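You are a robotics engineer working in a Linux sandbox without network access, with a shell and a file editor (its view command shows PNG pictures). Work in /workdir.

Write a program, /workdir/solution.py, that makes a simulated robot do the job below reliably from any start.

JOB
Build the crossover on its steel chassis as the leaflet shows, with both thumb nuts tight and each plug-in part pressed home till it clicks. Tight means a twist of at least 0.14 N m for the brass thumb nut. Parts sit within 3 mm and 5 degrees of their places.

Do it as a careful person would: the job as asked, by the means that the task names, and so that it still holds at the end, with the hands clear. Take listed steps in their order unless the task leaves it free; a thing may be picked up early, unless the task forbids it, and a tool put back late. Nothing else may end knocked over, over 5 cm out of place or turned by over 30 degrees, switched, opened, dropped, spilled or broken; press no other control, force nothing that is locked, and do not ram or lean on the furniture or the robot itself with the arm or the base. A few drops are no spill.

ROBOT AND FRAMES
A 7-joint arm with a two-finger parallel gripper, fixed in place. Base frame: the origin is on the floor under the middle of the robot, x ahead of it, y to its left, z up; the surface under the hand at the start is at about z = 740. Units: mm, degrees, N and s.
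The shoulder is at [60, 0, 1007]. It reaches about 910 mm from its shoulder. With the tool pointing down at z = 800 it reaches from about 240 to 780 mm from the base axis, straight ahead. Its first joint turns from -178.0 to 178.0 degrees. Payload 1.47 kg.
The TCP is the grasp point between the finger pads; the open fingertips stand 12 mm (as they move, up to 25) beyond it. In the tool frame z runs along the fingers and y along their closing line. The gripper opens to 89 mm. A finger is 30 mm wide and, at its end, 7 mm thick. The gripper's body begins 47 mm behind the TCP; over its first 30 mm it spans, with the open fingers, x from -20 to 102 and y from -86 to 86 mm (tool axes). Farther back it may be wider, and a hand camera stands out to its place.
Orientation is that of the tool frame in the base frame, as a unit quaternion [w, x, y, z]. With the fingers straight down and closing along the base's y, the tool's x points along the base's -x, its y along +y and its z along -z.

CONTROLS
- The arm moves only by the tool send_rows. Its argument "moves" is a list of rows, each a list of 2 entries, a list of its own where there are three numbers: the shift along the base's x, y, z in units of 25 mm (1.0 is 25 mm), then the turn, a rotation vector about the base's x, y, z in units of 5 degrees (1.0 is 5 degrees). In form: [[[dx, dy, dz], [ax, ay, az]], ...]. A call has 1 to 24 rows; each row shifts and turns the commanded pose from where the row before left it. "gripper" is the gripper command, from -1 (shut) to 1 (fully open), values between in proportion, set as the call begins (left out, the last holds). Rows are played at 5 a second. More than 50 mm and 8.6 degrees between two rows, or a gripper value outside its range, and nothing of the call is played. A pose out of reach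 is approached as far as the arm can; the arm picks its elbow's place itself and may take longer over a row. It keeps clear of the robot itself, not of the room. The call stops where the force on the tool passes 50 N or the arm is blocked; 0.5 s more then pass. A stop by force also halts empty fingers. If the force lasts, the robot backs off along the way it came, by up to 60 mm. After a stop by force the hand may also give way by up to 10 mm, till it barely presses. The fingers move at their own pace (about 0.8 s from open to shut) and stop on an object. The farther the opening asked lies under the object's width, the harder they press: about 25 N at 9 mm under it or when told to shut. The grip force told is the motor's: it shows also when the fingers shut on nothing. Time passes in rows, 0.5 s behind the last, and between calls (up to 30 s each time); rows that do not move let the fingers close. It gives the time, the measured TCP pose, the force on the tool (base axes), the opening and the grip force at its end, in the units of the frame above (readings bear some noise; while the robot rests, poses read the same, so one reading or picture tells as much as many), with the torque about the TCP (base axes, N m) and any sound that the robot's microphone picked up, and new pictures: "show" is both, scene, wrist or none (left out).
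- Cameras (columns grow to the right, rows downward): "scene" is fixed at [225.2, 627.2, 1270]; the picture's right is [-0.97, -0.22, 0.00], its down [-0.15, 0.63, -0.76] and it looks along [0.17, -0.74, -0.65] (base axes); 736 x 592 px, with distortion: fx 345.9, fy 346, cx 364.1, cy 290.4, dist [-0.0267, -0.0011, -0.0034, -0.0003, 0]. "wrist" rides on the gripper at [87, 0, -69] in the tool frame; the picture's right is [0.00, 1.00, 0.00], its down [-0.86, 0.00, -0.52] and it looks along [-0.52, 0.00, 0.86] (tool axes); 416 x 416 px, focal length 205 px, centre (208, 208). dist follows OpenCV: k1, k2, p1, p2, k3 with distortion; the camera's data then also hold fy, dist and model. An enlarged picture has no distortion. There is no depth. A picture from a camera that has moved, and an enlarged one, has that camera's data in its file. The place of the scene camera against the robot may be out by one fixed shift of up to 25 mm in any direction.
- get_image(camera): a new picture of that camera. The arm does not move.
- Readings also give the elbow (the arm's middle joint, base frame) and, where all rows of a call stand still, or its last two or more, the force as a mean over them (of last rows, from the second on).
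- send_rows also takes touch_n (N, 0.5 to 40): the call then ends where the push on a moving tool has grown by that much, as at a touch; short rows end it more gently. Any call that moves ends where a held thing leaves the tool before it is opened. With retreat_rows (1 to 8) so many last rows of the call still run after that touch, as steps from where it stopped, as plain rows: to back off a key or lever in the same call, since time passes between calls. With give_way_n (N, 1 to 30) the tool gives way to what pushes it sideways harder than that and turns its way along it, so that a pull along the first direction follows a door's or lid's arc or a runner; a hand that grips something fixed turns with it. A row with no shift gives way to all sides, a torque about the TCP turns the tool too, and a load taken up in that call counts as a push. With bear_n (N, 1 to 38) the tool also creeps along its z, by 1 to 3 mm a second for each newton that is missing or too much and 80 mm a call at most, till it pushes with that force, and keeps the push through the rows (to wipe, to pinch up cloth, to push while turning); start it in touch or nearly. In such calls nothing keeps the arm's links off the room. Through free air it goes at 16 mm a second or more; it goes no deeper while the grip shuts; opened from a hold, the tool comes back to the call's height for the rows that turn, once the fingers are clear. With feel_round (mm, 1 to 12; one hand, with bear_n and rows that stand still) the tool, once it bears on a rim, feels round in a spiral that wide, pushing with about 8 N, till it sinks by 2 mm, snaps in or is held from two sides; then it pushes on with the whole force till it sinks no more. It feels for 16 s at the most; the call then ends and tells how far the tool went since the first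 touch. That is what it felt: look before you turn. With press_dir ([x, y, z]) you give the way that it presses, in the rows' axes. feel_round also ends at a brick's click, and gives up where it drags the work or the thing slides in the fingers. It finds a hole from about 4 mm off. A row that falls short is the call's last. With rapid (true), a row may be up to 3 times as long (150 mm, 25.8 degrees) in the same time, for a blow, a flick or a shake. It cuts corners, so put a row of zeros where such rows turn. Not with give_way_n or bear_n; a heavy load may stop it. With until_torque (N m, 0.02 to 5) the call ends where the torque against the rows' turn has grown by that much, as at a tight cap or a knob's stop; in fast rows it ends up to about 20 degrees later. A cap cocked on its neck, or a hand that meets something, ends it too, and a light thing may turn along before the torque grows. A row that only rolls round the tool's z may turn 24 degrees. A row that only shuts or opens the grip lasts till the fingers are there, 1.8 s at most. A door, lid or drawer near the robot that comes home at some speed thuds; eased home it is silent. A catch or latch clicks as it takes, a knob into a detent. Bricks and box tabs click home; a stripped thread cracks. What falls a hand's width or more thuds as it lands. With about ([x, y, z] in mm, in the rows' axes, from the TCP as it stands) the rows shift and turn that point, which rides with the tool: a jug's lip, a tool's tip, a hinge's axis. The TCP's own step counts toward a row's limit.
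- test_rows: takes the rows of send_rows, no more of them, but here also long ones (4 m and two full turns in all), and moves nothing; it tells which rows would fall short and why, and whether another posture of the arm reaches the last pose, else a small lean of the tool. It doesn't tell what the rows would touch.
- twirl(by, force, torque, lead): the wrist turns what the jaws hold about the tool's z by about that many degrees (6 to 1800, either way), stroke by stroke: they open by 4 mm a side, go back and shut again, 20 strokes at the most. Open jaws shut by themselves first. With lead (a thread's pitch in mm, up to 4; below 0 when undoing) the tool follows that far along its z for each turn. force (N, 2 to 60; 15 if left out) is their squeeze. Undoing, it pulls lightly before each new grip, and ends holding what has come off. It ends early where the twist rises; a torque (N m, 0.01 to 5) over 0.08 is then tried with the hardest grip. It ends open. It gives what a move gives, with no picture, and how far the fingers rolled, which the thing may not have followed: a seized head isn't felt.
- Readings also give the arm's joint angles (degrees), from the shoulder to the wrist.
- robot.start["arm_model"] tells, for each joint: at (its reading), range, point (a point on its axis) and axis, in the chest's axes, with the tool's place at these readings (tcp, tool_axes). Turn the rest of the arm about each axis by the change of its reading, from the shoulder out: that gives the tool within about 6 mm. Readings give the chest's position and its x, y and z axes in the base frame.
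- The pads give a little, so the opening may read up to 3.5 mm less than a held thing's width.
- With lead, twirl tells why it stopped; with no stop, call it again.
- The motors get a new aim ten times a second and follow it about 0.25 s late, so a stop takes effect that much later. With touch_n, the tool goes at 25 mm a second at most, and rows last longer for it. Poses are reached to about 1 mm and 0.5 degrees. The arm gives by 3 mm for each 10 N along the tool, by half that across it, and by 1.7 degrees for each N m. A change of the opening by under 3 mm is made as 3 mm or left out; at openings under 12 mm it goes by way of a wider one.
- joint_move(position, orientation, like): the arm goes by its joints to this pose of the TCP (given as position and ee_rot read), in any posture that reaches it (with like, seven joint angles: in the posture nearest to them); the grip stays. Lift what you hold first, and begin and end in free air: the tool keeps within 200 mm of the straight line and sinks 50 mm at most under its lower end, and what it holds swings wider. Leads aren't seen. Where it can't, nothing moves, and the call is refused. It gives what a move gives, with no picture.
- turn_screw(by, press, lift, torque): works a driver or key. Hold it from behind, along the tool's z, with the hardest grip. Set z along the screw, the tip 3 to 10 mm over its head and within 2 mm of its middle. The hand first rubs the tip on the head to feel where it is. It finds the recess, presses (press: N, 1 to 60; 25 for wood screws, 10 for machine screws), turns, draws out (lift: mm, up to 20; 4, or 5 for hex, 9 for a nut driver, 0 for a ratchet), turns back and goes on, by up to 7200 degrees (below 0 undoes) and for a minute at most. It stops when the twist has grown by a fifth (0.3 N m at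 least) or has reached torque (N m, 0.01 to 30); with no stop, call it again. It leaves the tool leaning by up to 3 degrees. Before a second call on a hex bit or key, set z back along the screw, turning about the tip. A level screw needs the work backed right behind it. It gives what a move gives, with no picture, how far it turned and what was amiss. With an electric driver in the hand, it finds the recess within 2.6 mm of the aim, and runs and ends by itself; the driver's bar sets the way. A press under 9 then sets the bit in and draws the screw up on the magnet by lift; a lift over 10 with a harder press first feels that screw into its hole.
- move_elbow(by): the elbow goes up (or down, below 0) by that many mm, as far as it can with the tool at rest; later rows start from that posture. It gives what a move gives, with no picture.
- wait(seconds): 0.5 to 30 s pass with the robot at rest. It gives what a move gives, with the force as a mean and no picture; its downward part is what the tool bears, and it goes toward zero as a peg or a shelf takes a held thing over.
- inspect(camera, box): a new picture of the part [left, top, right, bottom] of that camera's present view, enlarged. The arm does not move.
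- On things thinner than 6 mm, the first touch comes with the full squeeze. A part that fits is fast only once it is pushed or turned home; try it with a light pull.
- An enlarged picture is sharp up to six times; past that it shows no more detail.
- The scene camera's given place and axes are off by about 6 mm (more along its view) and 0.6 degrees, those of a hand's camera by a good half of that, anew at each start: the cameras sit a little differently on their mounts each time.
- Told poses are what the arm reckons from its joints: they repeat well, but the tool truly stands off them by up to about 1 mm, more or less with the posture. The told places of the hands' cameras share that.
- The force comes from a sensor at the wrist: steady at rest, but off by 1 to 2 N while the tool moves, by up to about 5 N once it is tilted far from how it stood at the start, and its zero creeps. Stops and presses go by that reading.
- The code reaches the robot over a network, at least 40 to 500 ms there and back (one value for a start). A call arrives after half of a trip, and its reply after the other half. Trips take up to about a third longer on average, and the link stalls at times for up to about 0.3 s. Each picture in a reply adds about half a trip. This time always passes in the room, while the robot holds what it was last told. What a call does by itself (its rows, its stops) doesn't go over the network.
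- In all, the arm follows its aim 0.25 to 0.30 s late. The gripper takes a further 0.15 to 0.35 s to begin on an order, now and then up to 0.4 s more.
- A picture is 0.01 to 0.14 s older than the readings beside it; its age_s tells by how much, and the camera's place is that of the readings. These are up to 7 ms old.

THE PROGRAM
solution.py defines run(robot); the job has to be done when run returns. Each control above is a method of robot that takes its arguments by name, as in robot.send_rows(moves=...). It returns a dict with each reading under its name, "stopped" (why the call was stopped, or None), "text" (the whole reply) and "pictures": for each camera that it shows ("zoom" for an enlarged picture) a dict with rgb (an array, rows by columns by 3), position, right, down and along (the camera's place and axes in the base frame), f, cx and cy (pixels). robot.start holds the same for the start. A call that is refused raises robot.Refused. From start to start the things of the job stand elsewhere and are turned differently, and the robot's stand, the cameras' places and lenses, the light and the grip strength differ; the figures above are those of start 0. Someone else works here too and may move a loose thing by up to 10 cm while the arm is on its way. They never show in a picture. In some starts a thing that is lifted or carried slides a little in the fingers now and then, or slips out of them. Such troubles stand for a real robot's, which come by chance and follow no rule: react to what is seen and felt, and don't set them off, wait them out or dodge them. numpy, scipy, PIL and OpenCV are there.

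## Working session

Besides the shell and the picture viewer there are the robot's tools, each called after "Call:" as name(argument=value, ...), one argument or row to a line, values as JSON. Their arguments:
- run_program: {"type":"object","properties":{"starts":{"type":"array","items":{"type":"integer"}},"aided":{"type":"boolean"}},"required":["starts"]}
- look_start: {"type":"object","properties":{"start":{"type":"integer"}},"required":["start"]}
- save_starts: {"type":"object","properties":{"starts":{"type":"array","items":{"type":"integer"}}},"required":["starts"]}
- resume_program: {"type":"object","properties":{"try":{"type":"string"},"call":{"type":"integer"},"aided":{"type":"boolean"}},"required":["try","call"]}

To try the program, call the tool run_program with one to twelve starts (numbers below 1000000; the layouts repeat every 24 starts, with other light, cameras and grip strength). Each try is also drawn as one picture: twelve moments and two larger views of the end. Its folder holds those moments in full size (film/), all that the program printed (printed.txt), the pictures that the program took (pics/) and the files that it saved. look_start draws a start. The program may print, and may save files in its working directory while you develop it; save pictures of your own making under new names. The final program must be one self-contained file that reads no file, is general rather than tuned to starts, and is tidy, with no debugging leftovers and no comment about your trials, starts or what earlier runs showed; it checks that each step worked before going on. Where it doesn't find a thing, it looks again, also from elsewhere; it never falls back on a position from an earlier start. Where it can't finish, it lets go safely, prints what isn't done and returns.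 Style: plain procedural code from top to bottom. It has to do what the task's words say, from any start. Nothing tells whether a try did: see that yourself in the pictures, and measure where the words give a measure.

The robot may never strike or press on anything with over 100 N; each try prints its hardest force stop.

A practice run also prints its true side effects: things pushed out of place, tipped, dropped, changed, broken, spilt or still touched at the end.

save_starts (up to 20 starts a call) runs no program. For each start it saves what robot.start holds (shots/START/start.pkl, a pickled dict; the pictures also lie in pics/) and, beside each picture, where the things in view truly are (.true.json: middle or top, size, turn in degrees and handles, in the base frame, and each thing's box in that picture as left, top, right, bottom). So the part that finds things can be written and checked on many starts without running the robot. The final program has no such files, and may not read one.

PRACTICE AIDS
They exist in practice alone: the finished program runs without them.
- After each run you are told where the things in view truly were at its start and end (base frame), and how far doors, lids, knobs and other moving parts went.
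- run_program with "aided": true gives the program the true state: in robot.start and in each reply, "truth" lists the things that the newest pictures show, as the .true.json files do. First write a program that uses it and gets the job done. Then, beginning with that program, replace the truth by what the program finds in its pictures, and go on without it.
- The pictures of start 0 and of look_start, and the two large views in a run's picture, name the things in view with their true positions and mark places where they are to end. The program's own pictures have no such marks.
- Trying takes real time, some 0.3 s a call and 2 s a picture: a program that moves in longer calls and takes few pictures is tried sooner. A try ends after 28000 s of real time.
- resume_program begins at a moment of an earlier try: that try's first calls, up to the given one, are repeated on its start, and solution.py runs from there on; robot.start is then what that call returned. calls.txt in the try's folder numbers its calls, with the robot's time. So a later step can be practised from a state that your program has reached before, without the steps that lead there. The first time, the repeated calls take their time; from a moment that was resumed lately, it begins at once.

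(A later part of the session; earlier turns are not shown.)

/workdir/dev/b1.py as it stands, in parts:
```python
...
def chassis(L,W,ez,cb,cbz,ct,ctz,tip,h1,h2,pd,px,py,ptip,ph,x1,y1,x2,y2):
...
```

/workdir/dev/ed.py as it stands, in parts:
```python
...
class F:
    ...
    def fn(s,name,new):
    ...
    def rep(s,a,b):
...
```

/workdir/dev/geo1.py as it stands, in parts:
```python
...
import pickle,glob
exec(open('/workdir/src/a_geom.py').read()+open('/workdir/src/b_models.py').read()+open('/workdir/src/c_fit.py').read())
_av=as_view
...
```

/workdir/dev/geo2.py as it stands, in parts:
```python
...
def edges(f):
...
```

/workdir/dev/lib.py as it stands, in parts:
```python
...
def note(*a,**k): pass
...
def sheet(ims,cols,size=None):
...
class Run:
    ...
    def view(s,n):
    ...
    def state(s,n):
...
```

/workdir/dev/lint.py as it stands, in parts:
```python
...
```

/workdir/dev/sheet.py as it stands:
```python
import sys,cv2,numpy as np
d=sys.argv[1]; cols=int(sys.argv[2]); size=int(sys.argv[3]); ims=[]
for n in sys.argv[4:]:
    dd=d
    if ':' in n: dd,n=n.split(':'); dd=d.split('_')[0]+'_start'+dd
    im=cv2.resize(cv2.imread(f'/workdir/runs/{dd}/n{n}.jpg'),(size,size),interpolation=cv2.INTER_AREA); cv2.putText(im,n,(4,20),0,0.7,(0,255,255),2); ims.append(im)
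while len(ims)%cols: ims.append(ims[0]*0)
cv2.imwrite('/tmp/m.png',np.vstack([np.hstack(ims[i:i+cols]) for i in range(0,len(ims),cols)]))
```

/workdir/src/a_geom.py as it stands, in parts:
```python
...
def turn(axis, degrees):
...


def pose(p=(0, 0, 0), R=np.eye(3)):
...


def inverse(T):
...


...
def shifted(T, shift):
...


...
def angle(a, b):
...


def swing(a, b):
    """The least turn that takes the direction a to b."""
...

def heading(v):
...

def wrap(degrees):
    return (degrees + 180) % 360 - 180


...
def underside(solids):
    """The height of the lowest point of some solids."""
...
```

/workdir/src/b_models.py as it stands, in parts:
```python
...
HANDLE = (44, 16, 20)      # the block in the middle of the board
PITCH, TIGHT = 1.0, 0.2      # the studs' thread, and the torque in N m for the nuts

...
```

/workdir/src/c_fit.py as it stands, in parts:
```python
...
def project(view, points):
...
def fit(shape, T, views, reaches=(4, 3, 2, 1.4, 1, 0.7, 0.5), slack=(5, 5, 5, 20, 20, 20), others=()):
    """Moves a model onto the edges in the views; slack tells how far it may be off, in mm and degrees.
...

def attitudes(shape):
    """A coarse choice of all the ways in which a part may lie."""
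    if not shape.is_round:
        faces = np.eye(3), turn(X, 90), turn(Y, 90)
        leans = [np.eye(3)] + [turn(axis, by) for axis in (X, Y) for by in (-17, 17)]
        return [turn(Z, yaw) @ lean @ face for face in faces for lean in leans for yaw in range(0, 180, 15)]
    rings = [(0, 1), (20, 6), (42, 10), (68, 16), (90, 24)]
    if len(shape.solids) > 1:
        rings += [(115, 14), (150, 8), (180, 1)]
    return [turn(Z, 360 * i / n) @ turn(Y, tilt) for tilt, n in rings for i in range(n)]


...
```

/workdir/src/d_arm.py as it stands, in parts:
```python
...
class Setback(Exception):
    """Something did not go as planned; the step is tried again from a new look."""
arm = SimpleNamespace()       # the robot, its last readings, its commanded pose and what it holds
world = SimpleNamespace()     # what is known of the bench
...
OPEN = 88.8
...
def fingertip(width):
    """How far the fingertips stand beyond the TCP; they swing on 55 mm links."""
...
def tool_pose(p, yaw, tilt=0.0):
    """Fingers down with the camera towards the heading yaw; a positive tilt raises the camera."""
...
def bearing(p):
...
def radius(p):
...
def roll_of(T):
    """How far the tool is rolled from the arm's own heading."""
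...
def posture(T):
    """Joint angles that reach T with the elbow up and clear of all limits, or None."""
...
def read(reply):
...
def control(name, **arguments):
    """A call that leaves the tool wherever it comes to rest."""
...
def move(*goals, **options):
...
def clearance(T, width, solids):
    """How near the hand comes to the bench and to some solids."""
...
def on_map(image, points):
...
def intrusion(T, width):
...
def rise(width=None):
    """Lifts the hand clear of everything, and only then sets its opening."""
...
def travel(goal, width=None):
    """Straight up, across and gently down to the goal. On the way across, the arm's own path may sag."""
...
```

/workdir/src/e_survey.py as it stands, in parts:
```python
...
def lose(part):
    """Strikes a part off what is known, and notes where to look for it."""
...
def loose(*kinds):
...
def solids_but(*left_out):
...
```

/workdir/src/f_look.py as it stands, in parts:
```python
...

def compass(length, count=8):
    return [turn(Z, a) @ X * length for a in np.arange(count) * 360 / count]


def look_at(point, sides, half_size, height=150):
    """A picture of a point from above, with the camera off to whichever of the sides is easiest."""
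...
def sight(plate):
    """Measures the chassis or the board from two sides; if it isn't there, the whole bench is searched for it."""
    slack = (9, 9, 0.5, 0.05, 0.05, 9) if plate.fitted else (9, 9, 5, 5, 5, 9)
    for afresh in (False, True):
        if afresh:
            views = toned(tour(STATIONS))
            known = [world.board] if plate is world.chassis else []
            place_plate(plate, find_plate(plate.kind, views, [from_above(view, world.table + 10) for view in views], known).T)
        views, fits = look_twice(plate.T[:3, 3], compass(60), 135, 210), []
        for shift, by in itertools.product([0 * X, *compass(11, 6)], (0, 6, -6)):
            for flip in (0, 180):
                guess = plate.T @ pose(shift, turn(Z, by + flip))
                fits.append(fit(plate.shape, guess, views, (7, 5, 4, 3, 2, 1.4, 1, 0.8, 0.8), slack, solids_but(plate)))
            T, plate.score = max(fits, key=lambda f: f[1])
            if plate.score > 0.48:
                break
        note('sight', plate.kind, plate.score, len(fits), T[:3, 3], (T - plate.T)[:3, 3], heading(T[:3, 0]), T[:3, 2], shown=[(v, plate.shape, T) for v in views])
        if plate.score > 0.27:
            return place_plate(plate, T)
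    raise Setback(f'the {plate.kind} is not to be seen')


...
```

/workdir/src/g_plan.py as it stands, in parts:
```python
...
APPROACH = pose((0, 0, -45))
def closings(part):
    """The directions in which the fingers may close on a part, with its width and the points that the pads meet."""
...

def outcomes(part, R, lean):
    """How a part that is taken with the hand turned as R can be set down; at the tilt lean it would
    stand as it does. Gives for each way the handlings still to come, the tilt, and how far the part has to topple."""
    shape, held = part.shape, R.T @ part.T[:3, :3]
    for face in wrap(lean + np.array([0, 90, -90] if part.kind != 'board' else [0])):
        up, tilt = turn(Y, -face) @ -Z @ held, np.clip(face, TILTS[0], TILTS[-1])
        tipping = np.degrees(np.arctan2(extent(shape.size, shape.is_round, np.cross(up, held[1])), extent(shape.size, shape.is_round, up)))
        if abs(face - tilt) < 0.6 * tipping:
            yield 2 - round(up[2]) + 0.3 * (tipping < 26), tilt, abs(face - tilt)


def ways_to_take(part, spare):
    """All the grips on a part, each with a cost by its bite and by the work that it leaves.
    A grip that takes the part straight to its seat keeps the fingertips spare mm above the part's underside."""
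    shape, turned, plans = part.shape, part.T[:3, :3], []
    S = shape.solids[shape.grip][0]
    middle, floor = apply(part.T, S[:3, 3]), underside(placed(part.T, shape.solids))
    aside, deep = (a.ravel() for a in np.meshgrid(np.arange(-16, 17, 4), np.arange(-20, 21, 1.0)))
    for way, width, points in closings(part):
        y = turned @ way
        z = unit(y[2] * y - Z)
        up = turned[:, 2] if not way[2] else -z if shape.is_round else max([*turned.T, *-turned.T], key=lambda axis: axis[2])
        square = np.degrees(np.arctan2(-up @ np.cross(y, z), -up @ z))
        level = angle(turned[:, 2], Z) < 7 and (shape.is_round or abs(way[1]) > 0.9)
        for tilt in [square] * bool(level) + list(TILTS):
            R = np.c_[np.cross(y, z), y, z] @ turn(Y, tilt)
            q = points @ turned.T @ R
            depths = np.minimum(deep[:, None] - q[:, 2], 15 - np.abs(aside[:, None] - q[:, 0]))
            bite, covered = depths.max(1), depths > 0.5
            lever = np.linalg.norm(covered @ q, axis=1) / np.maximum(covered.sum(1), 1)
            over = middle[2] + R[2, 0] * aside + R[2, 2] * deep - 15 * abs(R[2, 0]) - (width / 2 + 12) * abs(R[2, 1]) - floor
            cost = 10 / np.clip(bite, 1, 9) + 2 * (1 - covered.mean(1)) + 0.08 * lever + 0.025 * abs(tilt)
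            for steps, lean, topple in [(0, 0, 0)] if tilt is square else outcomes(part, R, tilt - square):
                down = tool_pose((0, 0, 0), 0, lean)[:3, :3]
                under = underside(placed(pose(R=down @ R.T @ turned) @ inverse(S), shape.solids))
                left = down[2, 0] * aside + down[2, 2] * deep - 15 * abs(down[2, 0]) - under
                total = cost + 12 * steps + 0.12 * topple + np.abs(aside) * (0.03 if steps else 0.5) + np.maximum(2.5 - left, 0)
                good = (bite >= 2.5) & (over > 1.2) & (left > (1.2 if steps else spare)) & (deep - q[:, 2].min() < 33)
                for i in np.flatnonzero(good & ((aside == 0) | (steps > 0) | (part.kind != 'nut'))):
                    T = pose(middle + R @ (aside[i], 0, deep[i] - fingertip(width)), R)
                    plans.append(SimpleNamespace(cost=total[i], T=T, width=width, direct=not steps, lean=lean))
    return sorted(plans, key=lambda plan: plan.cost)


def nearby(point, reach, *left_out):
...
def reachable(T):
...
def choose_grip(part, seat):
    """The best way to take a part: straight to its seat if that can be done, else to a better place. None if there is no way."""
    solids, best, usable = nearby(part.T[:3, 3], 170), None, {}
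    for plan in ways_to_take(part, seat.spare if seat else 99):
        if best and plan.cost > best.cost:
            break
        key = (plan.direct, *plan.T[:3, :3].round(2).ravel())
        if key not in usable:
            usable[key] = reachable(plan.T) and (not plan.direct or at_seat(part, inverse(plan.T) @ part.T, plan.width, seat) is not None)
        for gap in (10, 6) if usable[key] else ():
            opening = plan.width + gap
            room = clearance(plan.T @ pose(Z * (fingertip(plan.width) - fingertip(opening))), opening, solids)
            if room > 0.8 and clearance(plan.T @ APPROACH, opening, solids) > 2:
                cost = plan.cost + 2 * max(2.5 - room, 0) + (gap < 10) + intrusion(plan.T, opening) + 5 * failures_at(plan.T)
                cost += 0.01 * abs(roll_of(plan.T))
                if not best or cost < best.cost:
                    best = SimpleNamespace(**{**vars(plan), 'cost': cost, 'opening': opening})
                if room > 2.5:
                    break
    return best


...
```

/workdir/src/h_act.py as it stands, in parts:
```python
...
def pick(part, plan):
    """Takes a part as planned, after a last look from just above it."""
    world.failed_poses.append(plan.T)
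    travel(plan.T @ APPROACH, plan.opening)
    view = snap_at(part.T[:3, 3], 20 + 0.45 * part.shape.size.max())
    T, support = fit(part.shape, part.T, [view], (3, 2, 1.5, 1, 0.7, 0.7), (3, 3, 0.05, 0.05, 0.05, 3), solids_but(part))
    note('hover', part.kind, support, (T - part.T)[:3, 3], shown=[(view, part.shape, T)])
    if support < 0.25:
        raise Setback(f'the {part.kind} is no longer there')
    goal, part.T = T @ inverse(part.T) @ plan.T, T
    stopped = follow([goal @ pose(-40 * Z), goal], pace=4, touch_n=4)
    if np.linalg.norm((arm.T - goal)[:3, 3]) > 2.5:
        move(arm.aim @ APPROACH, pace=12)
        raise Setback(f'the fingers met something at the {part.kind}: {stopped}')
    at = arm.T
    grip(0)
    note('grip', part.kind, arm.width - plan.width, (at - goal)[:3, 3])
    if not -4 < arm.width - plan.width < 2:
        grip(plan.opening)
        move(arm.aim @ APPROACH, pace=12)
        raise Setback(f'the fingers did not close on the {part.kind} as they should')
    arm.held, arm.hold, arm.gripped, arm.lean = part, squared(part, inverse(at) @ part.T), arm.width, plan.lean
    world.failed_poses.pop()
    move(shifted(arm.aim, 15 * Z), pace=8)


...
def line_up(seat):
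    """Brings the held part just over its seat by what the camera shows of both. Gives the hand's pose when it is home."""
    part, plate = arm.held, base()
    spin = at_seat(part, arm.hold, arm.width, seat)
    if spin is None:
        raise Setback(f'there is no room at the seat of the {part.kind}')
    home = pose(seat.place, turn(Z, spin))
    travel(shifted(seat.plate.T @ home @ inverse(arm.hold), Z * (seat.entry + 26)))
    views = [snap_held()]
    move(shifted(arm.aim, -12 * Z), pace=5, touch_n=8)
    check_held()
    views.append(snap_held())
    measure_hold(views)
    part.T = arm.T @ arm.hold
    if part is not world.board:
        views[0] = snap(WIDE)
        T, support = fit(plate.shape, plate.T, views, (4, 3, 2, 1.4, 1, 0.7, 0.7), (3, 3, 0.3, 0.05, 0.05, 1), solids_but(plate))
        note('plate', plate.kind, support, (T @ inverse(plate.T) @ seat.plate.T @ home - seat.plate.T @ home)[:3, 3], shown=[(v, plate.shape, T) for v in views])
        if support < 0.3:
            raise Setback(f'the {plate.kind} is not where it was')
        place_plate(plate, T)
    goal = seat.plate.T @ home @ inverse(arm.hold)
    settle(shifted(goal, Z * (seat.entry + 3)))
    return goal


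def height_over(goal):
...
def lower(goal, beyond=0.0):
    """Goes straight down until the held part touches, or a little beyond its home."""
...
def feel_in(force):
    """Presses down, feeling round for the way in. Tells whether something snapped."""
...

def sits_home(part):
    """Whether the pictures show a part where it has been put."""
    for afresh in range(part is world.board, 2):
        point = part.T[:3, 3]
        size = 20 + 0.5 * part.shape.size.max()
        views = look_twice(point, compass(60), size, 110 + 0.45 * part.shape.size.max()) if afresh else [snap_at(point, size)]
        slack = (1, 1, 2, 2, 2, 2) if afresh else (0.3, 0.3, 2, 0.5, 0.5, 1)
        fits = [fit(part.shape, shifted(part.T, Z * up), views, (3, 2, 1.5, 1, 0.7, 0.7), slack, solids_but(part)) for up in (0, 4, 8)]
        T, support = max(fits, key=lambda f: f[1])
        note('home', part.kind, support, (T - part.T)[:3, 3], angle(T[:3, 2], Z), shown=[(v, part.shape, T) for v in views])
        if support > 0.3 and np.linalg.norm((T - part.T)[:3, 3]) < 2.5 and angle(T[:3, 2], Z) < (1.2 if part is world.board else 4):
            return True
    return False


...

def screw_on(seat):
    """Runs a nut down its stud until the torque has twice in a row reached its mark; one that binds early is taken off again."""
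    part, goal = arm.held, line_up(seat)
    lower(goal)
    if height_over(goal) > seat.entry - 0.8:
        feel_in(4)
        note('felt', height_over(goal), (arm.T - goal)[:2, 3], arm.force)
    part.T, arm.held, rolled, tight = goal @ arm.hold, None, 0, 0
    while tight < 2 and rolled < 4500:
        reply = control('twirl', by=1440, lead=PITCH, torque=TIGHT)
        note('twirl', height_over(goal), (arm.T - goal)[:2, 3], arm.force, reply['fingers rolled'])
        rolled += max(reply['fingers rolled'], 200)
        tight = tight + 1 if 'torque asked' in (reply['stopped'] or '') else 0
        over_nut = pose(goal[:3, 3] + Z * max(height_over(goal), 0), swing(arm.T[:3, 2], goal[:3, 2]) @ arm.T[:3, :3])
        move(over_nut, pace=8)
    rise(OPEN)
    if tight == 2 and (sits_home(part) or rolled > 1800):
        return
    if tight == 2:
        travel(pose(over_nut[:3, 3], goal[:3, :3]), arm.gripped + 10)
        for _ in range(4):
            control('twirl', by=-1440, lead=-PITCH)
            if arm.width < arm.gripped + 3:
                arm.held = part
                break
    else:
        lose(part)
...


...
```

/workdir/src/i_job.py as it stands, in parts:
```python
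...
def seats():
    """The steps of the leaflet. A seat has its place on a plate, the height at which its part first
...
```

View /tmp/m.png

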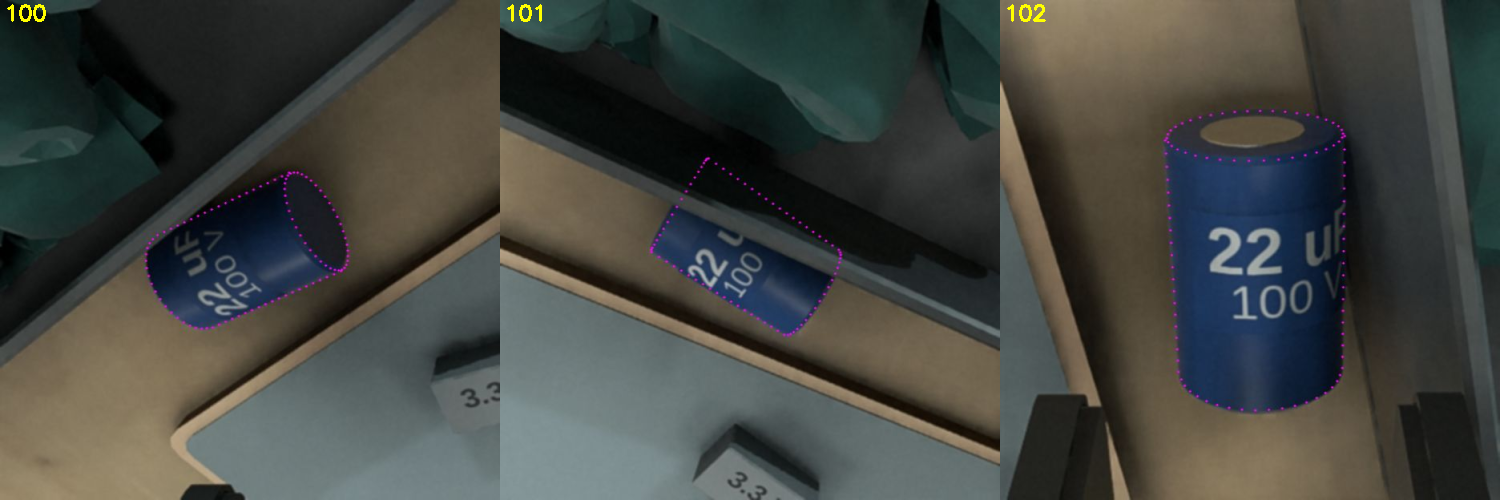

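```bash
cd /workdir && cat > /tmp/x.py <<'EOF'
exec(open('/workdir/dev/lib.py').read())
R=Run('015_start1'); R.state(474); part=loose('blue can')[0]
print(part.T[:3,3])
for x in (700,730,760,790): print(x,[int(on_map(world.clutter,np.array([[x,y,0.]]))[0]) for y in range(-240,-300,-6)])
for r in (700,720,740,760,780,800):
    print(r,[t for t in range(0,40,2) if reachable(tool_pose((60+r,0,775),0,t))][:1],end=' ')
print()
solids=nearby(part.T[:3,3],170); n=0
for p in ways_to_take(part,8.5):
    if p.width>30:
        i=intrusion(p.T,p.width+6)
        if i<6 and clearance(p.T,p.width+6,solids)>0.8:
            print(round(p.cost,1),p.T[:3,3],p.T[:3,2],round(i,1),reachable(p.T),round(roll_of(p.T))); n+=1
            if n>5: break
v=R.view(470); P=np.array([[x,y,740.] for x in range(700,820,3) for y in np.arange(-300,-240,.5)]); c=on_map(world.clutter,P); P=P[np.abs(c)<.6]
ims=[]
for n in (468,470,474):
    v=R.view(n); im=np.uint8(v.rgb)
    for p in project(v,P): cv2.circle(im,tuple(map(int,p)),1,(255,0,255),-1)
    ims.append(im)
sheet(ims,3,400)
EOF
python3 /tmp/x.py
```

```text
[ 761.93 -259.42  753.  ]
700 [-34, -28, -22, -17, -11, -5, 1, 7, 13, 19]
730 [-34, -28, -22, -17, -11, -5, 1, 7, 13, 19]
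760 [-34, -28, -22, -17, -11, -5, 1, 7, 13, 19]
790 [-34, -28, -22, -17, -11, -5, 1, 7, 13, 19]
700 [0] 720 [4] 740 [8] 760 [14] 780 [18] 800 [24] 
25.8 [ 763.19 -252.97  768.96] [-0.03 -0.15 -0.99] 5.6 False 99
25.9 [ 763.22 -252.81  769.94] [-0.03 -0.15 -0.99] 5.2 False 99
26.0 [ 763.16 -253.12  767.97] [-0.03 -0.15 -0.99] 5.8 False 99
26.1 [ 763.25 -252.66  770.93] [-0.03 -0.15 -0.99] 5.0 False 99
26.1 [ 763.94 -249.09  768.33] [-0.03 -0.15 -0.99] 0.1 False 98
26.2 [ 763.28 -252.51  771.92] [-0.03 -0.15 -0.99] 4.7 False 99
```

View /tmp/m.png

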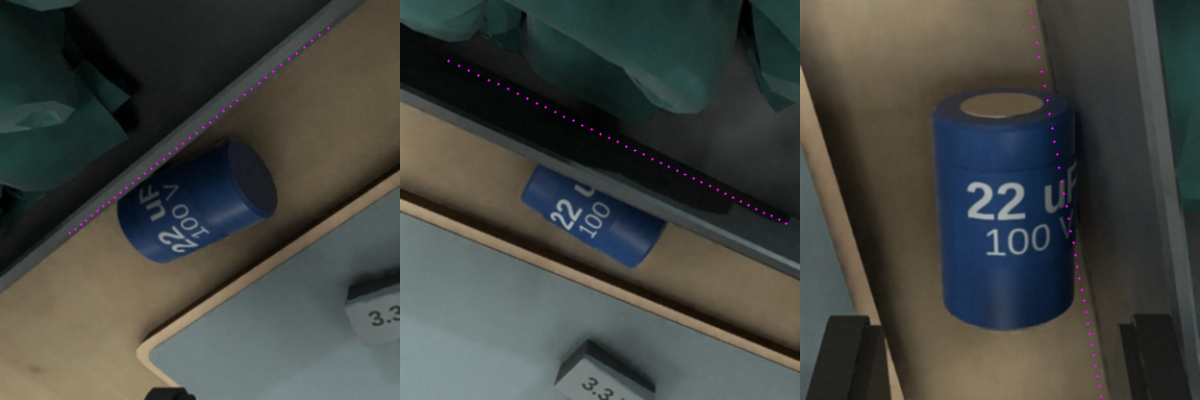

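```bash
cd /workdir && for s in 7 18 11; do echo == $s; grep '^\*' runs/015_start$s/trace.txt | grep -B4 -A1 "SETBACK" | grep -v "left the tool" | cut -c1-125 | sed 's/0\.00/0/g' | awk '/^--/{if(k)printf "%s--\n",b; b="";k=0;next}{b=b $0 "\n"} /SETBACK/{k=1} END{if(k)printf "%s",b}'; done
```

```text
== 7
* 691 pressed True -2.47 [0.33 -1.74] [1.40 -1.10 1.00]
* 695 home black can 0.56 [0.22 0.12 -1.14] 0.11 pic[153]
* 699 examine yellow capacitor 0.35 [669.0 -114.7 756.0] [0.44 -0.90 0] 0.42 pic[154, 155]
* 699 plan yellow capacitor [0.44 -0.90 0] 16.7 False 62.0 -52.5 25.0
* 700 SETBACK a place is out of reach
* 705 examine yellow capacitor 0.48 [668.8 -114.8 756.1] [0.43 -0.90 -0.03] 0.52 pic[156, 157]
* 705 plan yellow capacitor [0.43 -0.90 -0] 18.7 False 62.0 -51.9 25.0
* 706 SETBACK a place is out of reach
* 711 examine yellow capacitor 0.48 [668.7 -114.9 755.4] [0.43 -0.90 -0.02] 0.52 pic[158, 159]
== 18
* 181 hover spacer 0.95 [0.15 0.16 0] pic[48]
* 183 grip spacer -0.30 [0.76 -0.21 -0.69]
* 190 hold spacer 0.82 [-0.62 0 -0.32] [-0 0.46 -0] pic[49]
* 191 plate chassis 0.25 [-1.35 -1.67 0.03] pic[50, 51]
* 191 SETBACK the chassis is not where it was
* 196 put spacer [384.2 355.0 746.6] 0.53
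--
* 256 home spacer 0.76 [-0.07 0.29 -0.87] 0.06 pic[67]
* 260 examine spacer 0.36 [529.5 508.5 747.6] [1.00 -0.03 0.01] 0.43 pic[68, 69]
* 260 plan spacer [1.00 -0.03 0] 26.5 False -0 -48.9 0
* 264 hover spacer 0.80 [-0.31 -0.44 0] pic[70]
* 266 SETBACK the fingers met something at the spacer: stopped in row 13: the force on the tool changed by as much as was ask
* 272 examine spacer 0.45 [529.6 507.9 747.6] [-1.00 0.05 -0.01] 0.55 pic[71, 72]
--
* 748 examine grey resistor 0.47 [527.7 -24.0 751.3] [0.92 -0.38 0.07] 0.54 pic[173, 174]
* 748 plan grey resistor [-0.92 0.38 -0.07] 20.4 False -33.0 -23.7 46.4
* 754 hover grey resistor 0.42 [0.23 -1.14 -0] pic[175]
* 756 grip grey resistor -34.0 [0.91 -0.81 -0.51]
* 758 SETBACK the fingers did not close on the grey resistor as they should
* 766 examine grey resistor 0.53 [540.2 -21.2 746.3] [0.85 -0.52 0.03] 0.60 pic[176, 177]
== 11
* 221 examine spacer 0.49 [579.6 485.6 754.8] [0 0.02 1.00] 0.57 pic[46, 47]
* 221 plan spacer [0 0 1.00] 14.7 False 10.0 3.7 10.0
* 225 hover spacer 0.89 [0.04 -0.45 0] pic[48]
* 227 grip spacer -16.0 [-0.45 0.84 -0.33]
* 229 SETBACK the fingers did not close on the spacer as they should
* 235 examine spacer 0.61 [579.4 385.1 754.1] [0 0 1.00] 0.71 pic[49, 50]
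--
* 249 plate chassis 0.64 [0.31 -0.66 0.10] pic[53, 54]
* 254 down 0.10 [0.47 -0.22] [0 -0.20 1.10]
* 258 home spacer 0.82 [-0.24 -0.20 0.48] 0.04 pic[55]
* 262 examine spacer 0 [593.5 489.7 756.0] [-0.41 0.91 0.04] 0.02 pic[56, 57]
* 262 SETBACK the spacer is not where it was
* 270 examine spacer 0.66 [671.9 454.1 755.1] [-0 -0 1.00] 0.76 pic[58, 59]
```

```bash
cd /workdir && python3 dev/sheet.py 015_start18 4 380 50 51 68 70 173 174 175 176; grep -A1 '^264 \|^265 ' runs/015_start18/trace.txt | cut -c1-200 | head -3
```

```text
265 402.5 send_rows {'moves': 13, 'touch_n': 4} p[529.1, 508.3, 772.9] f[-0.7, -0.5, 0.4] m[0.02, -0.07, 0.01] w25.6 j[48, 58, 0, 60, 0, 61, 50] ["stopped in row 13: the force on the tool changed by a
266 403.9 send_rows {'moves': 4} p[528.5, 507.7, 817.1] f[-0.1, -0.4, -0.5] m[0.06, 0.0, 0.01] w25.6 j[48, 55, 0, 59, 0, 66, 50] 
```

View /tmp/m.png

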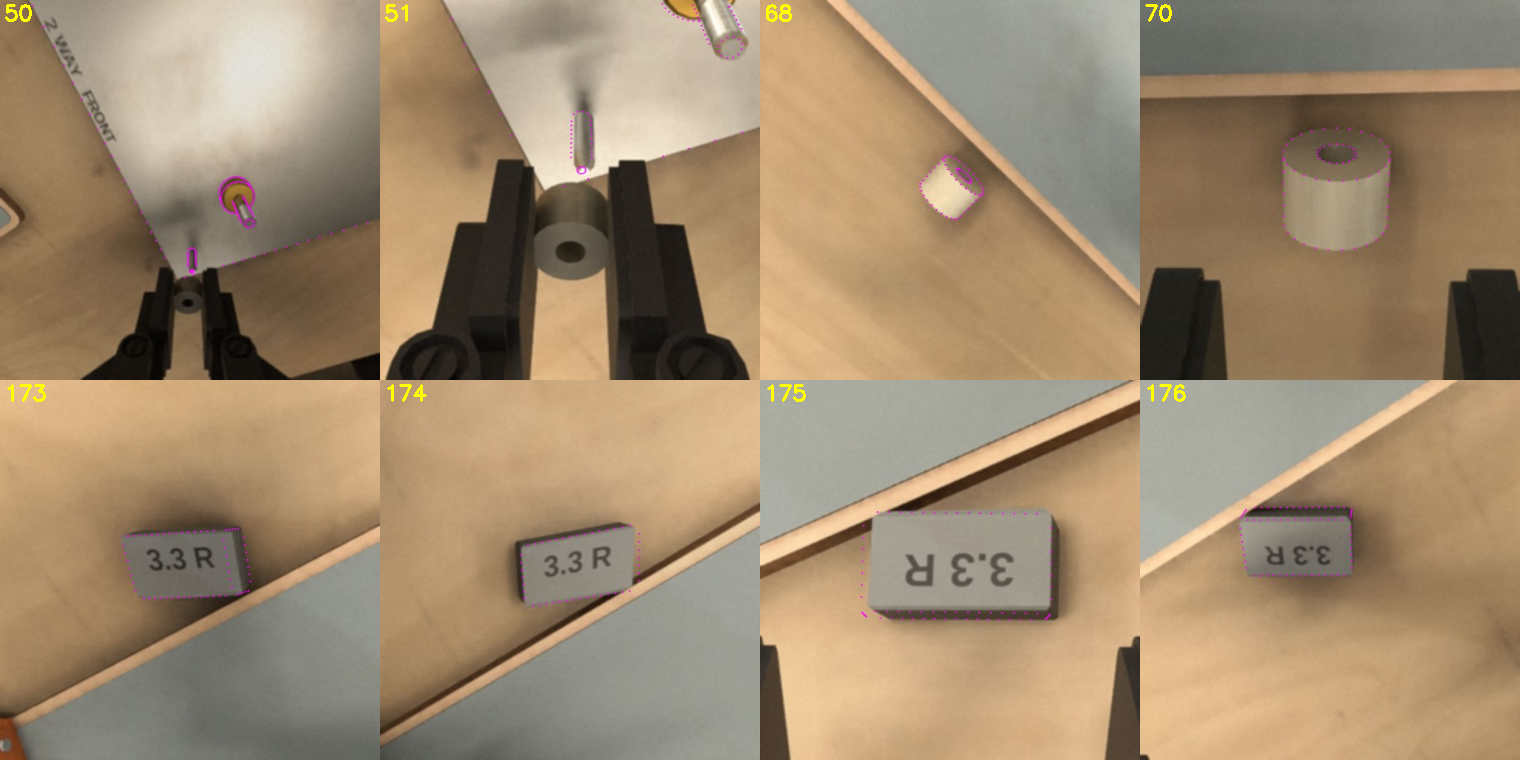

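```bash
cd /workdir && cat > dev/stats.py <<'EOF'
import re,glob,sys,collections,numpy as np
S=collections.defaultdict(list)
for d in sorted(sum((glob.glob(f'/workdir/runs/{r}_*') for r in sys.argv[1:]),[])):
    tag=d.split('start')[1]
    for l in open(d+'/trace.txt'):
        m=re.match(r'\* (\d+) (sight|plate|hold|hover|home|calib) ([a-z ]*?) ?([\d.]+) ',l)
        if m: S[m[2]+(' '+m[3] if m[3] in('board','chassis') else '')].append((float(m[4]),f"{tag}:{m[1]}"))
        m=re.match(r'\* (\d+) examine ([a-z ]*?) [\d.]+ \[.*\] ([\d.]+) pic',l)
        if m: S['examine'].append((float(m[3]),f"{tag}:{m[1]}"))
        m=re.match(r'\* (\d+) pressed (\w+)',l)
        if m: S['pressed'].append((float(m[2]=='True'),f"{tag}:{m[1]}"))
        m=re.match(r'\* (\d+) plan [a-z ]* \[.*?\] ([\d.]+)',l)
        if m: S['-cost'].append((-float(m[2]),f"{tag}:{m[1]}"))
        m=re.match(r'\* (\d+) home [a-z ]* [\d.]+ \[(.*?)\] ([\d.]+)',l)
        if m: S['-homeoff'].append((-round(float(np.linalg.norm(np.array(m[2].split(),float))),1),f"{tag}:{m[1]}")); S['-hometilt'].append((-float(m[3]),f"{tag}:{m[1]}"))
for k,v in sorted(S.items()):
    v.sort(); print(k,len(v),'med',v[len(v)//2][0],' '.join(f'{a}@{b}' for a,b in v[:6]))
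EOF
python3 dev/stats.py 015; for s in 0 1 6 7 10 11 13 18; do grep '^\*' runs/015_start$s/trace.txt | awk '/ found /{print ": " n " examined, calls " $2, $NF; exit} / examine /{n++; printf "%s%.2f ", substr($4,1,2), $(NF-2)}'; done
```

```text
-cost 215 med -3.3 -60.9@1:561 -56.8@1:549 -55.8@1:525 -55.6@1:537 -51.8@1:505 -50.7@1:493
-homeoff 113 med -0.5 -1.9@6:912 -1.8@10:859 -1.8@11:858 -1.6@18:229 -1.5@13:710 -1.4@10:341
-hometilt 113 med -0.06 -0.66@18:366 -0.28@18:393 -0.25@13:413 -0.22@13:191 -0.21@7:410 -0.2@10:537
calib 8 med 0.8 0.73@18:10 0.75@1:10 0.79@0:10 0.79@13:10 0.8@11:10 0.83@6:10
examine 272 med 0.59 0.02@11:262 0.16@0:651 0.17@0:535 0.17@0:623 0.18@0:507 0.18@0:563
hold 108 med 0.7 0.44@13:207 0.48@18:432 0.49@0:332 0.51@6:578 0.52@18:506 0.52@7:638
hold board 8 med 0.71 0.59@13:182 0.68@11:331 0.69@7:398 0.7@18:355 0.71@1:284 0.75@6:432
home 105 med 0.82 0.33@18:523 0.46@7:323 0.47@7:647 0.49@18:229 0.55@1:128 0.56@10:537
home board 8 med 0.72 0.44@18:366 0.59@7:410 0.66@11:343 0.71@13:191 0.72@0:225 0.73@1:298
hover 206 med 0.79 0.39@7:860 0.42@18:754 0.42@7:655 0.45@10:349 0.45@11:671 0.48@1:474
hover board 18 med 0.72 0.49@18:347 0.58@7:331 0.59@18:151 0.6@7:390 0.64@0:126 0.66@0:204
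plate board 75 med 0.68 0.5@18:855 0.53@13:208 0.53@7:798 0.54@18:433 0.55@18:686 0.56@18:639
plate chassis 33 med 0.62 0.25@18:191 0.4@18:128 0.43@7:367 0.44@7:265 0.47@7:315 0.48@0:111
pressed 42 med 1.0 1.0@10:533 1.0@10:601 1.0@10:647 1.0@10:675 1.0@10:742 1.0@10:789
sight board 20 med 0.67 0.2@6:151 0.22@11:165 0.51@0:122 0.53@13:146 0.54@18:343 0.56@7:386
sight chassis 31 med 0.51 0.18@7:92 0.28@6:80 0.33@11:72 0.35@18:80 0.36@7:130 0.38@7:171
bl0.45 te0.63 bl0.41 : 3 examined, calls 44 2}
la0.70 sm0.68 bl0.50 : 3 examined, calls 44 2}
sp0.80 wh0.66 bl0.41 gr0.54 bl0.52 : 5 examined, calls 52 3}
re0.62 sp0.73 wh0.60 la0.78 ye0.50 nu0.49 bl0.45 sp0.49 sp0.81 bl0.36 sp0.20 : 11 examined, calls 76 1}
bl0.56 bl0.38 te0.61 : 3 examined, calls 44 4}
sm0.73 te0.50 bl0.44 nu0.62 ye0.58 bl0.45 : 6 examined, calls 56 2}
:  examined, calls 32 {}
gr0.64 te0.62 wh0.52 ye0.61 la0.66 sm0.61 bl0.39 bl0.44 nu0.41 sp0.81 sp0.41 : 11 examined, calls 76 2}
```

```bash
cd /workdir && for x in 7:92 6:80 11:72 18:80 7:130 7:171 6:151 11:165; do s=${x%:*}; n=${x#*:}; grep '^\*' runs/015_start$s/trace.txt | grep -A1 "^\* $n sight" | cut -c1-125 | sed "s/^/$s /; s/0\.00/0/g"; done
```

```text
7 * 92 sight chassis 0.18 42 [703.0 183.1 749.9] [3.2 7.7 -0.53] -95.2 [-0 0 1.00] pic[25, 26]
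7 * 118 sight chassis 0.40 42 [703.3 179.5 749.8] [1.11 -0.68 -0.63] -95.1 [-0 0 1.00] pic[27, 28]
6 * 80 sight chassis 0.28 42 [632.5 220.5 751.3] [2.46 -0.21 0.29] -111.3 [0 0 1.00] pic[15, 16]
6 * 84 examine spacer 0.39 [565.2 326.6 746.7] [-0.01 -0.01 1.00] 0.60 pic[17, 18]
11 * 72 sight chassis 0.33 42 [660.2 165.6 751.3] [0.98 1.86 0.37] -75.4 [-0 0 1.00] pic[15, 16]
11 * 76 examine spacer 0.65 [532.3 350.9 746.0] [0 -0 1.00] 0.75 pic[17, 18]
18 * 80 sight chassis 0.35 42 [599.3 219.1 751.3] [-1.06 0.48 -0.05] 165.7 [-0 0 1.00] pic[23, 24]
18 * 85 drag [-42.0 -1.55 0] 17.6 [11.2 -4.2 0.10] [-36.4 -5.8 -0.04]
7 * 130 sight chassis 0.36 42 [685.6 177.9 749.5] [0.11 0.04 -0.88] -89.7 [0 -0 1.00] pic[29, 30]
7 * 134 examine spacer 0.55 [576.5 283.1 745.0] [-0 0 1.00] 0.73 pic[31, 32]
7 * 171 sight chassis 0.38 42 [643.6 176.5 749.9] [1.52 0.17 -0.54] -87.4 [0 -0 1.00] pic[36, 37]
7 * 175 examine spacer 0.58 [596.9 364.1 752.3] [0.02 0 1.00] 0.76 pic[38, 39]
6 * 151 sight board 0.20 42 [515.5 493.6 754.9] [0.87 -3.2 4.9] -130.7 [-0.12 -0.03 0.99] pic[32, 33]
6 * 177 sight board 0.76 2 [515.4 491.4 760.4] [-0.53 -0.06 -0.69] -130.4 [-0.13 0 0.99] pic[34, 35]
11 * 165 sight board 0.22 42 [554.1 434.7 757.3] [0.39 -1.63 7.3] 144.0 [-0.11 -0.02 0.99] pic[37, 38]
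11 * 191 sight board 0.72 2 [554.6 433.8 762.0] [0.14 -0.87 -0.05] 144.0 [-0.13 -0 0.99] pic[39, 40]
```

```bash
cd /workdir && python3 dev/sheet.py 015_start6 3 500 15 16 11:15 7:25 7:26 7:27
```

```text
(no output)
```

View /tmp/m.png

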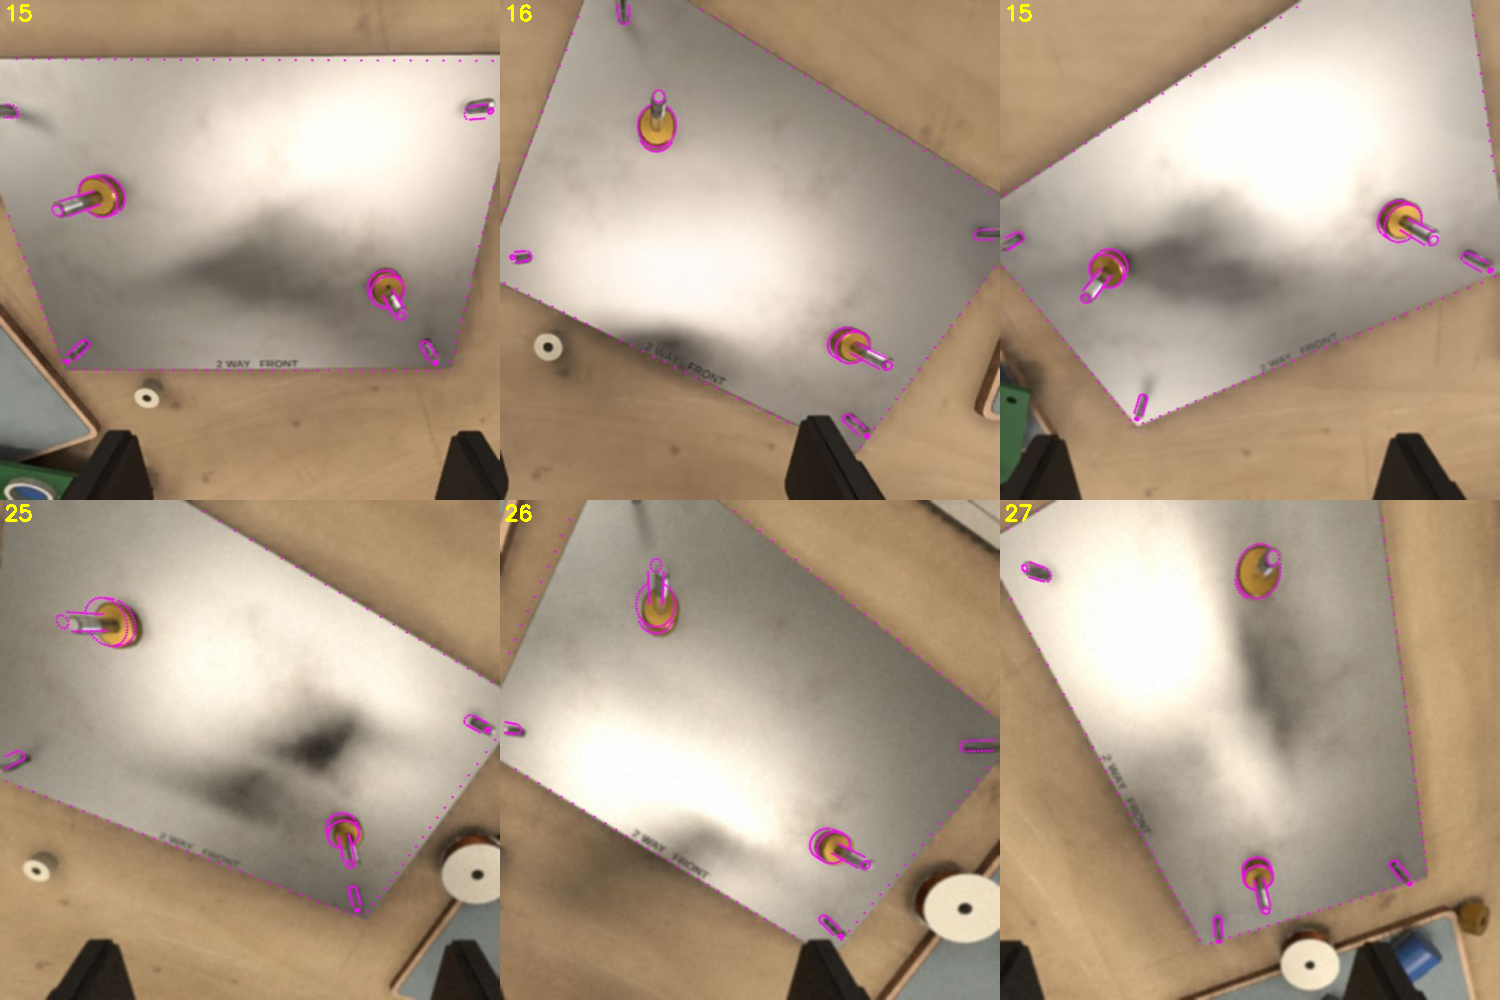

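```bash
cd /workdir && cat > /tmp/x.py <<'EOF'
exec(open('/workdir/dev/lib.py').read())
def polish(shape,T,views,slack,others,step=3):
    best=fit(shape,T,views,(2,1.4,1,.8,.8),slack,others)
    shifts=compass(step,6)+([Z*step,-Z*step] if slack[2]>1 else [])
    for _ in range(4):
        new=max((fit(shape,shifted(best[0],s),views,(3,2,1.4,1,.8,.8),slack,others) for s in shifts),key=lambda f:f[1])
        if new[1]<best[1]+0.02: return max(best,new,key=lambda f:f[1])
        best=new
    return best
for s,n,kind in [(7,92,'chassis'),(6,80,'chassis'),(11,72,'chassis'),(18,80,'chassis'),(7,130,'chassis'),(18,191,'chassis'),(6,151,'board'),(11,165,'board')]:
    R=Run(f'015_start{s}'); R.state(n); world.chassis.fitted=True; views=[R.view(k) for k in [k for k in R.E if k<=n][-2:]]; plate=getattr(world,kind)
    slack = (9, 9, 0.5, 0.05, 0.05, 9) if plate.fitted else (9, 9, 5, 5, 5, 9); O=solids_but(plate); t=time.time()
    T,sup=fit(plate.shape,plate.T,views,(7,5,4,3,2,1.4,1,.8,.8),slack,O); t1=time.time()-t
    T2,s2=polish(plate.shape,T,views,slack,O); t2=time.time()-t
    T3,s3=polish(plate.shape,T,views,slack,O,5)
    print(s,n,'%.2f'%sup,T[:3,3],'%.1f'%heading(T[:3,0]),'| %.2f'%s2,T2[:3,3],'%.1f'%heading(T2[:3,0]),'| %.2f'%s3,T3[:3,3],'t %.2f %.2f'%(t1,t2))
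EOF
OMP_NUM_THREADS=1 python3 /tmp/x.py
```

```text
7 92 0.14 [702.06 177.32 750.07] -96.0 | 0.46 [702.96 179.84 749.57] -95.1 | 0.21 [704.08 180.96 750.84] t 0.12 1.05
6 80 0.29 [632.51 220.5  751.21] -111.3 | 0.36 [632.9  220.2  751.18] -110.9 | 0.36 [632.9  220.2  751.18] t 0.10 0.69
11 72 0.21 [658.91 165.15 751.2 ] -73.3 | 0.28 [662.   165.34 751.47] -74.1 | 0.27 [662.85 165.36 751.4 ] t 0.10 1.11
18 80 0.35 [599.33 219.08 751.33] 165.7 | 0.35 [599.29 219.08 751.3 ] 165.7 | 0.35 [599.29 219.08 751.3 ] t 0.11 0.56
7 130 0.30 [685.64 177.84 749.62] -89.6 | 0.39 [685.62 177.93 749.53] -89.8 | 0.39 [685.62 177.93 749.53] t 0.12 0.65
18 191 0.68 [566.5  219.78 751.32] 171.0 | 0.68 [566.49 219.77 751.33] 171.0 | 0.68 [566.49 219.77 751.33] t 0.08 0.45
6 151 0.19 [515.45 493.62 754.77] -130.7 | 0.74 [515.45 491.55 760.83] -130.4 | 0.73 [515.46 491.57 760.89] t 0.16 2.65
11 165 0.22 [554.08 434.75 757.33] 144.0 | 0.71 [554.46 433.9  762.01] 144.0 | 0.70 [554.46 433.9  762.04] t 0.15 1.82
```

```bash
cd /workdir && cat > /tmp/e5.py <<'EOF'
import sys; sys.path.insert(0,'/workdir/dev')
from ed import F
with F('a_geom.py') as f:
    f.rep("def wrap(degrees):","def compass(length, count=8):\n    return [turn(Z, a) @ X * length for a in np.arange(count) * 360 / count]\n\n\ndef wrap(degrees):")
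with F('b_models.py') as f:
    f.rep("PITCH, TIGHT = 1.0, 0.2      # the studs' thread, and the torque in N m for the nuts",
          "PITCH, THREAD, TIGHT = 1.0, 6.1, 0.2      # a nut's lead, how far it runs down, and its torque in N m")
with F('c_fit.py') as f:
    f.rep("def attitudes(shape):",'''def polish(shape, T, views, slack, others):
    """Fits a large thing again from all round a pose, so that it does not stay caught on the wrong edges."""
    best = fit(shape, T, views, (4, 3, 2, 1.4, 1, 0.8, 0.8), slack, others)
    for _ in range(4 * (best[1] < 0.55)):
        guesses = [shifted(best[0], shift) for shift in compass(3, 6) + [3 * Z, -3 * Z] * (slack[2] > 1)]
        other = max((fit(shape, guess, views, (3, 2, 1.4, 1, 0.8, 0.8), slack, others) for guess in guesses), key=lambda f: f[1])
        if other[1] < best[1] + 0.01:
            break
        best = other
    return best


def attitudes(shape):''')
with F('f_look.py') as f:
    f.fn('compass','')
    f.rep('''            T, plate.score = max(fits, key=lambda f: f[1])
            if plate.score > 0.48:
                break
''','''            if max(support for _, support in fits) > 0.48:
                break
        T, plate.score = polish(plate.shape, max(fits, key=lambda f: f[1])[0], views, slack, solids_but(plate))
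''')
with F('g_plan.py') as f:
    f.rep('''def outcomes(part, R, lean):
    """How a part that is taken with the hand turned as R can be set down; at the tilt lean it would
    stand as it does. Gives for each way the handlings still to come, the tilt, and how far the part has to topple."""
    shape, held = part.shape, R.T @ part.T[:3, :3]
''','''def outcomes(part, held, lean):
    """How a part that sits turned as held in the hand can be set down; at the tilt lean it would stand
    as it does. Gives for each way the handlings still to come, the tilt, and how far the part has to topple."""
    shape = part.shape
''')
    f.rep('''    A grip that takes the part straight to its seat keeps the fingertips spare mm above the part's underside."""
    shape, turned, plans = part.shape, part.T[:3, :3], []
''','''    A grip that takes the part straight to its seat keeps the fingertips spare mm above the part's underside.
    At the edge of the arm's reach the fingers may come in askew, and turn the part as they close."""
    shape, plans = part.shape, []
''')
    f.rep('''    for way, width, points in closings(part):
        y = turned @ way
''','''    outwards, skews = turn(Z, bearing(middle)) @ X, (0, 7, 13, 19) if radius(middle) > 690 else (0,)
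    for (way, width, points), skew in itertools.product(closings(part), skews):
        radial = part.T[:3, :3] @ way @ outwards
        if skew and (abs(radial) < 0.5 or (shape.is_round and not way[2] and abs(part.T[2, 2]) < 0.7)):
            continue
        turned = turn(np.cross(part.T[:3, :3] @ way, Z), skew * np.sign(radial)) @ part.T[:3, :3]
        y = turned @ way
''')
    f.rep("level = angle(turned[:, 2], Z) < 7 and (","level = angle(turned[:, 2], Z) < 7 and not skew and (")
    f.rep("+ 0.08 * lever + 0.025 * abs(tilt)","+ 0.08 * lever + 0.025 * abs(tilt) + 0.6 * skew")
    f.rep("outcomes(part, R, tilt - square)","outcomes(part, R.T @ turned, tilt - square)")
    f.rep("T=T, width=width, direct=not steps, lean=lean))","T=T, width=width, play=0.4 * skew, direct=not steps, lean=lean))")
    f.rep("            opening = plan.width + gap\n","            opening = plan.width + plan.play + gap\n")
    f.rep("                if not best or cost < best.cost:\n","                if (not best or cost < best.cost) and reachable(plan.T) and reachable(plan.T @ APPROACH):\n")
with F('h_act.py') as f:
    f.rep("    if not -4 < arm.width - plan.width < 2:","    if not -4 < arm.width - plan.width < 2 + plan.play:")
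    f.rep("fit(plate.shape, plate.T, views, (4, 3, 2, 1.4, 1, 0.7, 0.7), (3, 3, 0.3, 0.05, 0.05, 1), solids_but(plate))","polish(plate.shape, plate.T, views, (4, 4, 0.3, 0.05, 0.05, 2), solids_but(plate))")
    f.rep('''def sits_home(part):
    """Whether the pictures show a part where it has been put."""''','''def sits_home(part, higher=0):
    """Whether the pictures show a part where it has been put, or straight over that and no higher than given."""''')
    f.rep('''        if support > 0.3 and np.linalg.norm((T - part.T)[:3, 3]) < 2.5 and angle''','''        off = (T - part.T)[:3, 3] - Z * np.clip((T - part.T)[2, 3], 0, higher)
        if support > 0.3 and np.linalg.norm(off) < 2.5 and angle''')
    f.fn('screw_on','''
def over_nut(nut, height):
    """The hand upright round a nut that stands height over its home, with the fingertips level with its head's lower edge."""
    return pose(nut.T[:3, 3] + Z * (fingertip(nut.shape.size[0]) - 3.3 + height), swing(arm.T[:3, 2], -Z) @ arm.T[:3, :3])


def screw_on(seat):
    """Runs a nut down its stud until the torque has twice in a row reached its mark; one that binds early is taken off again."""
    nut, goal = arm.held, line_up(seat)
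    lower(goal)
    if height_over(goal) > THREAD + 0.6:
        feel_in(4)
        note('felt', height_over(goal), (arm.T - goal)[:2, 3], arm.force)
    nut.T, arm.held, height, tight = goal @ arm.hold, None, THREAD, 0
    for by in [300] + [720] * 9:
        reply = control('twirl', by=by, lead=PITCH, torque=TIGHT)
        height = max(height - PITCH * reply['fingers rolled'] / 360, 0)
        tight = tight + 1 if 'torque asked' in (reply['stopped'] or '') else 0
        note('twirl', height, (arm.T - over_nut(nut, height))[:3, 3], arm.force, reply['fingers rolled'])
        if arm.width < arm.gripped - 4:
            rise(OPEN)
            if not sits_home(nut, THREAD + 1):
                break
            travel(pose(over_nut(nut, height)[:3, 3], goal[:3, :3]), arm.gripped + 10)
        elif tight < 2:
            move(over_nut(nut, height), pace=8)
        else:
            rise(OPEN)
            if sits_home(nut) or height < 1:
                return
            travel(pose(over_nut(nut, height)[:3, 3], goal[:3, :3]), arm.gripped + 10)
            unscrew(nut)
            raise Setback('the nut binds on its stud')
    lose(nut)
    raise Setback('the nut does not run down its stud')
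''')
    f.rep("def screw_on(seat):",'''def unscrew(nut):
    for _ in range(4):
        control('twirl', by=-1080, lead=-PITCH)
        if arm.width < arm.gripped + 3:
            arm.held, arm.hold = nut, inverse(over_nut(nut, 0)) @ nut.T
            return


def screw_on(seat):''')
EOF
python3 /tmp/e5.py; ./build.sh; python3 dev/lint.py; cat > /tmp/x.py <<'EOF'
exec(open('/workdir/dev/lib.py').read())
R=Run('015_start1'); R.state(474); part=loose('blue can')[0]; t=time.time()
p=choose_grip(part,seats()[9]); print(time.time()-t,p.cost,p.T,p.opening,p.play,p.lean,intrusion(p.T,p.opening),posture(p.T))
EOF
OMP_NUM_THREADS=1 python3 /tmp/x.py
```

```text
unused globals set() lines 1796 longest 284
1.9119863510131836 38.127474186314444 [[   0.15    0.96    0.25  757.86]
 [   0.97   -0.19    0.13 -247.14]
 [   0.17    0.22   -0.96  780.45]
 [   0.      0.      0.      1.  ]] 55.2 5.2 10.0 0.0 [ -22.59   61.22    0.     57.39   15.85   51.71 -111.53]
```

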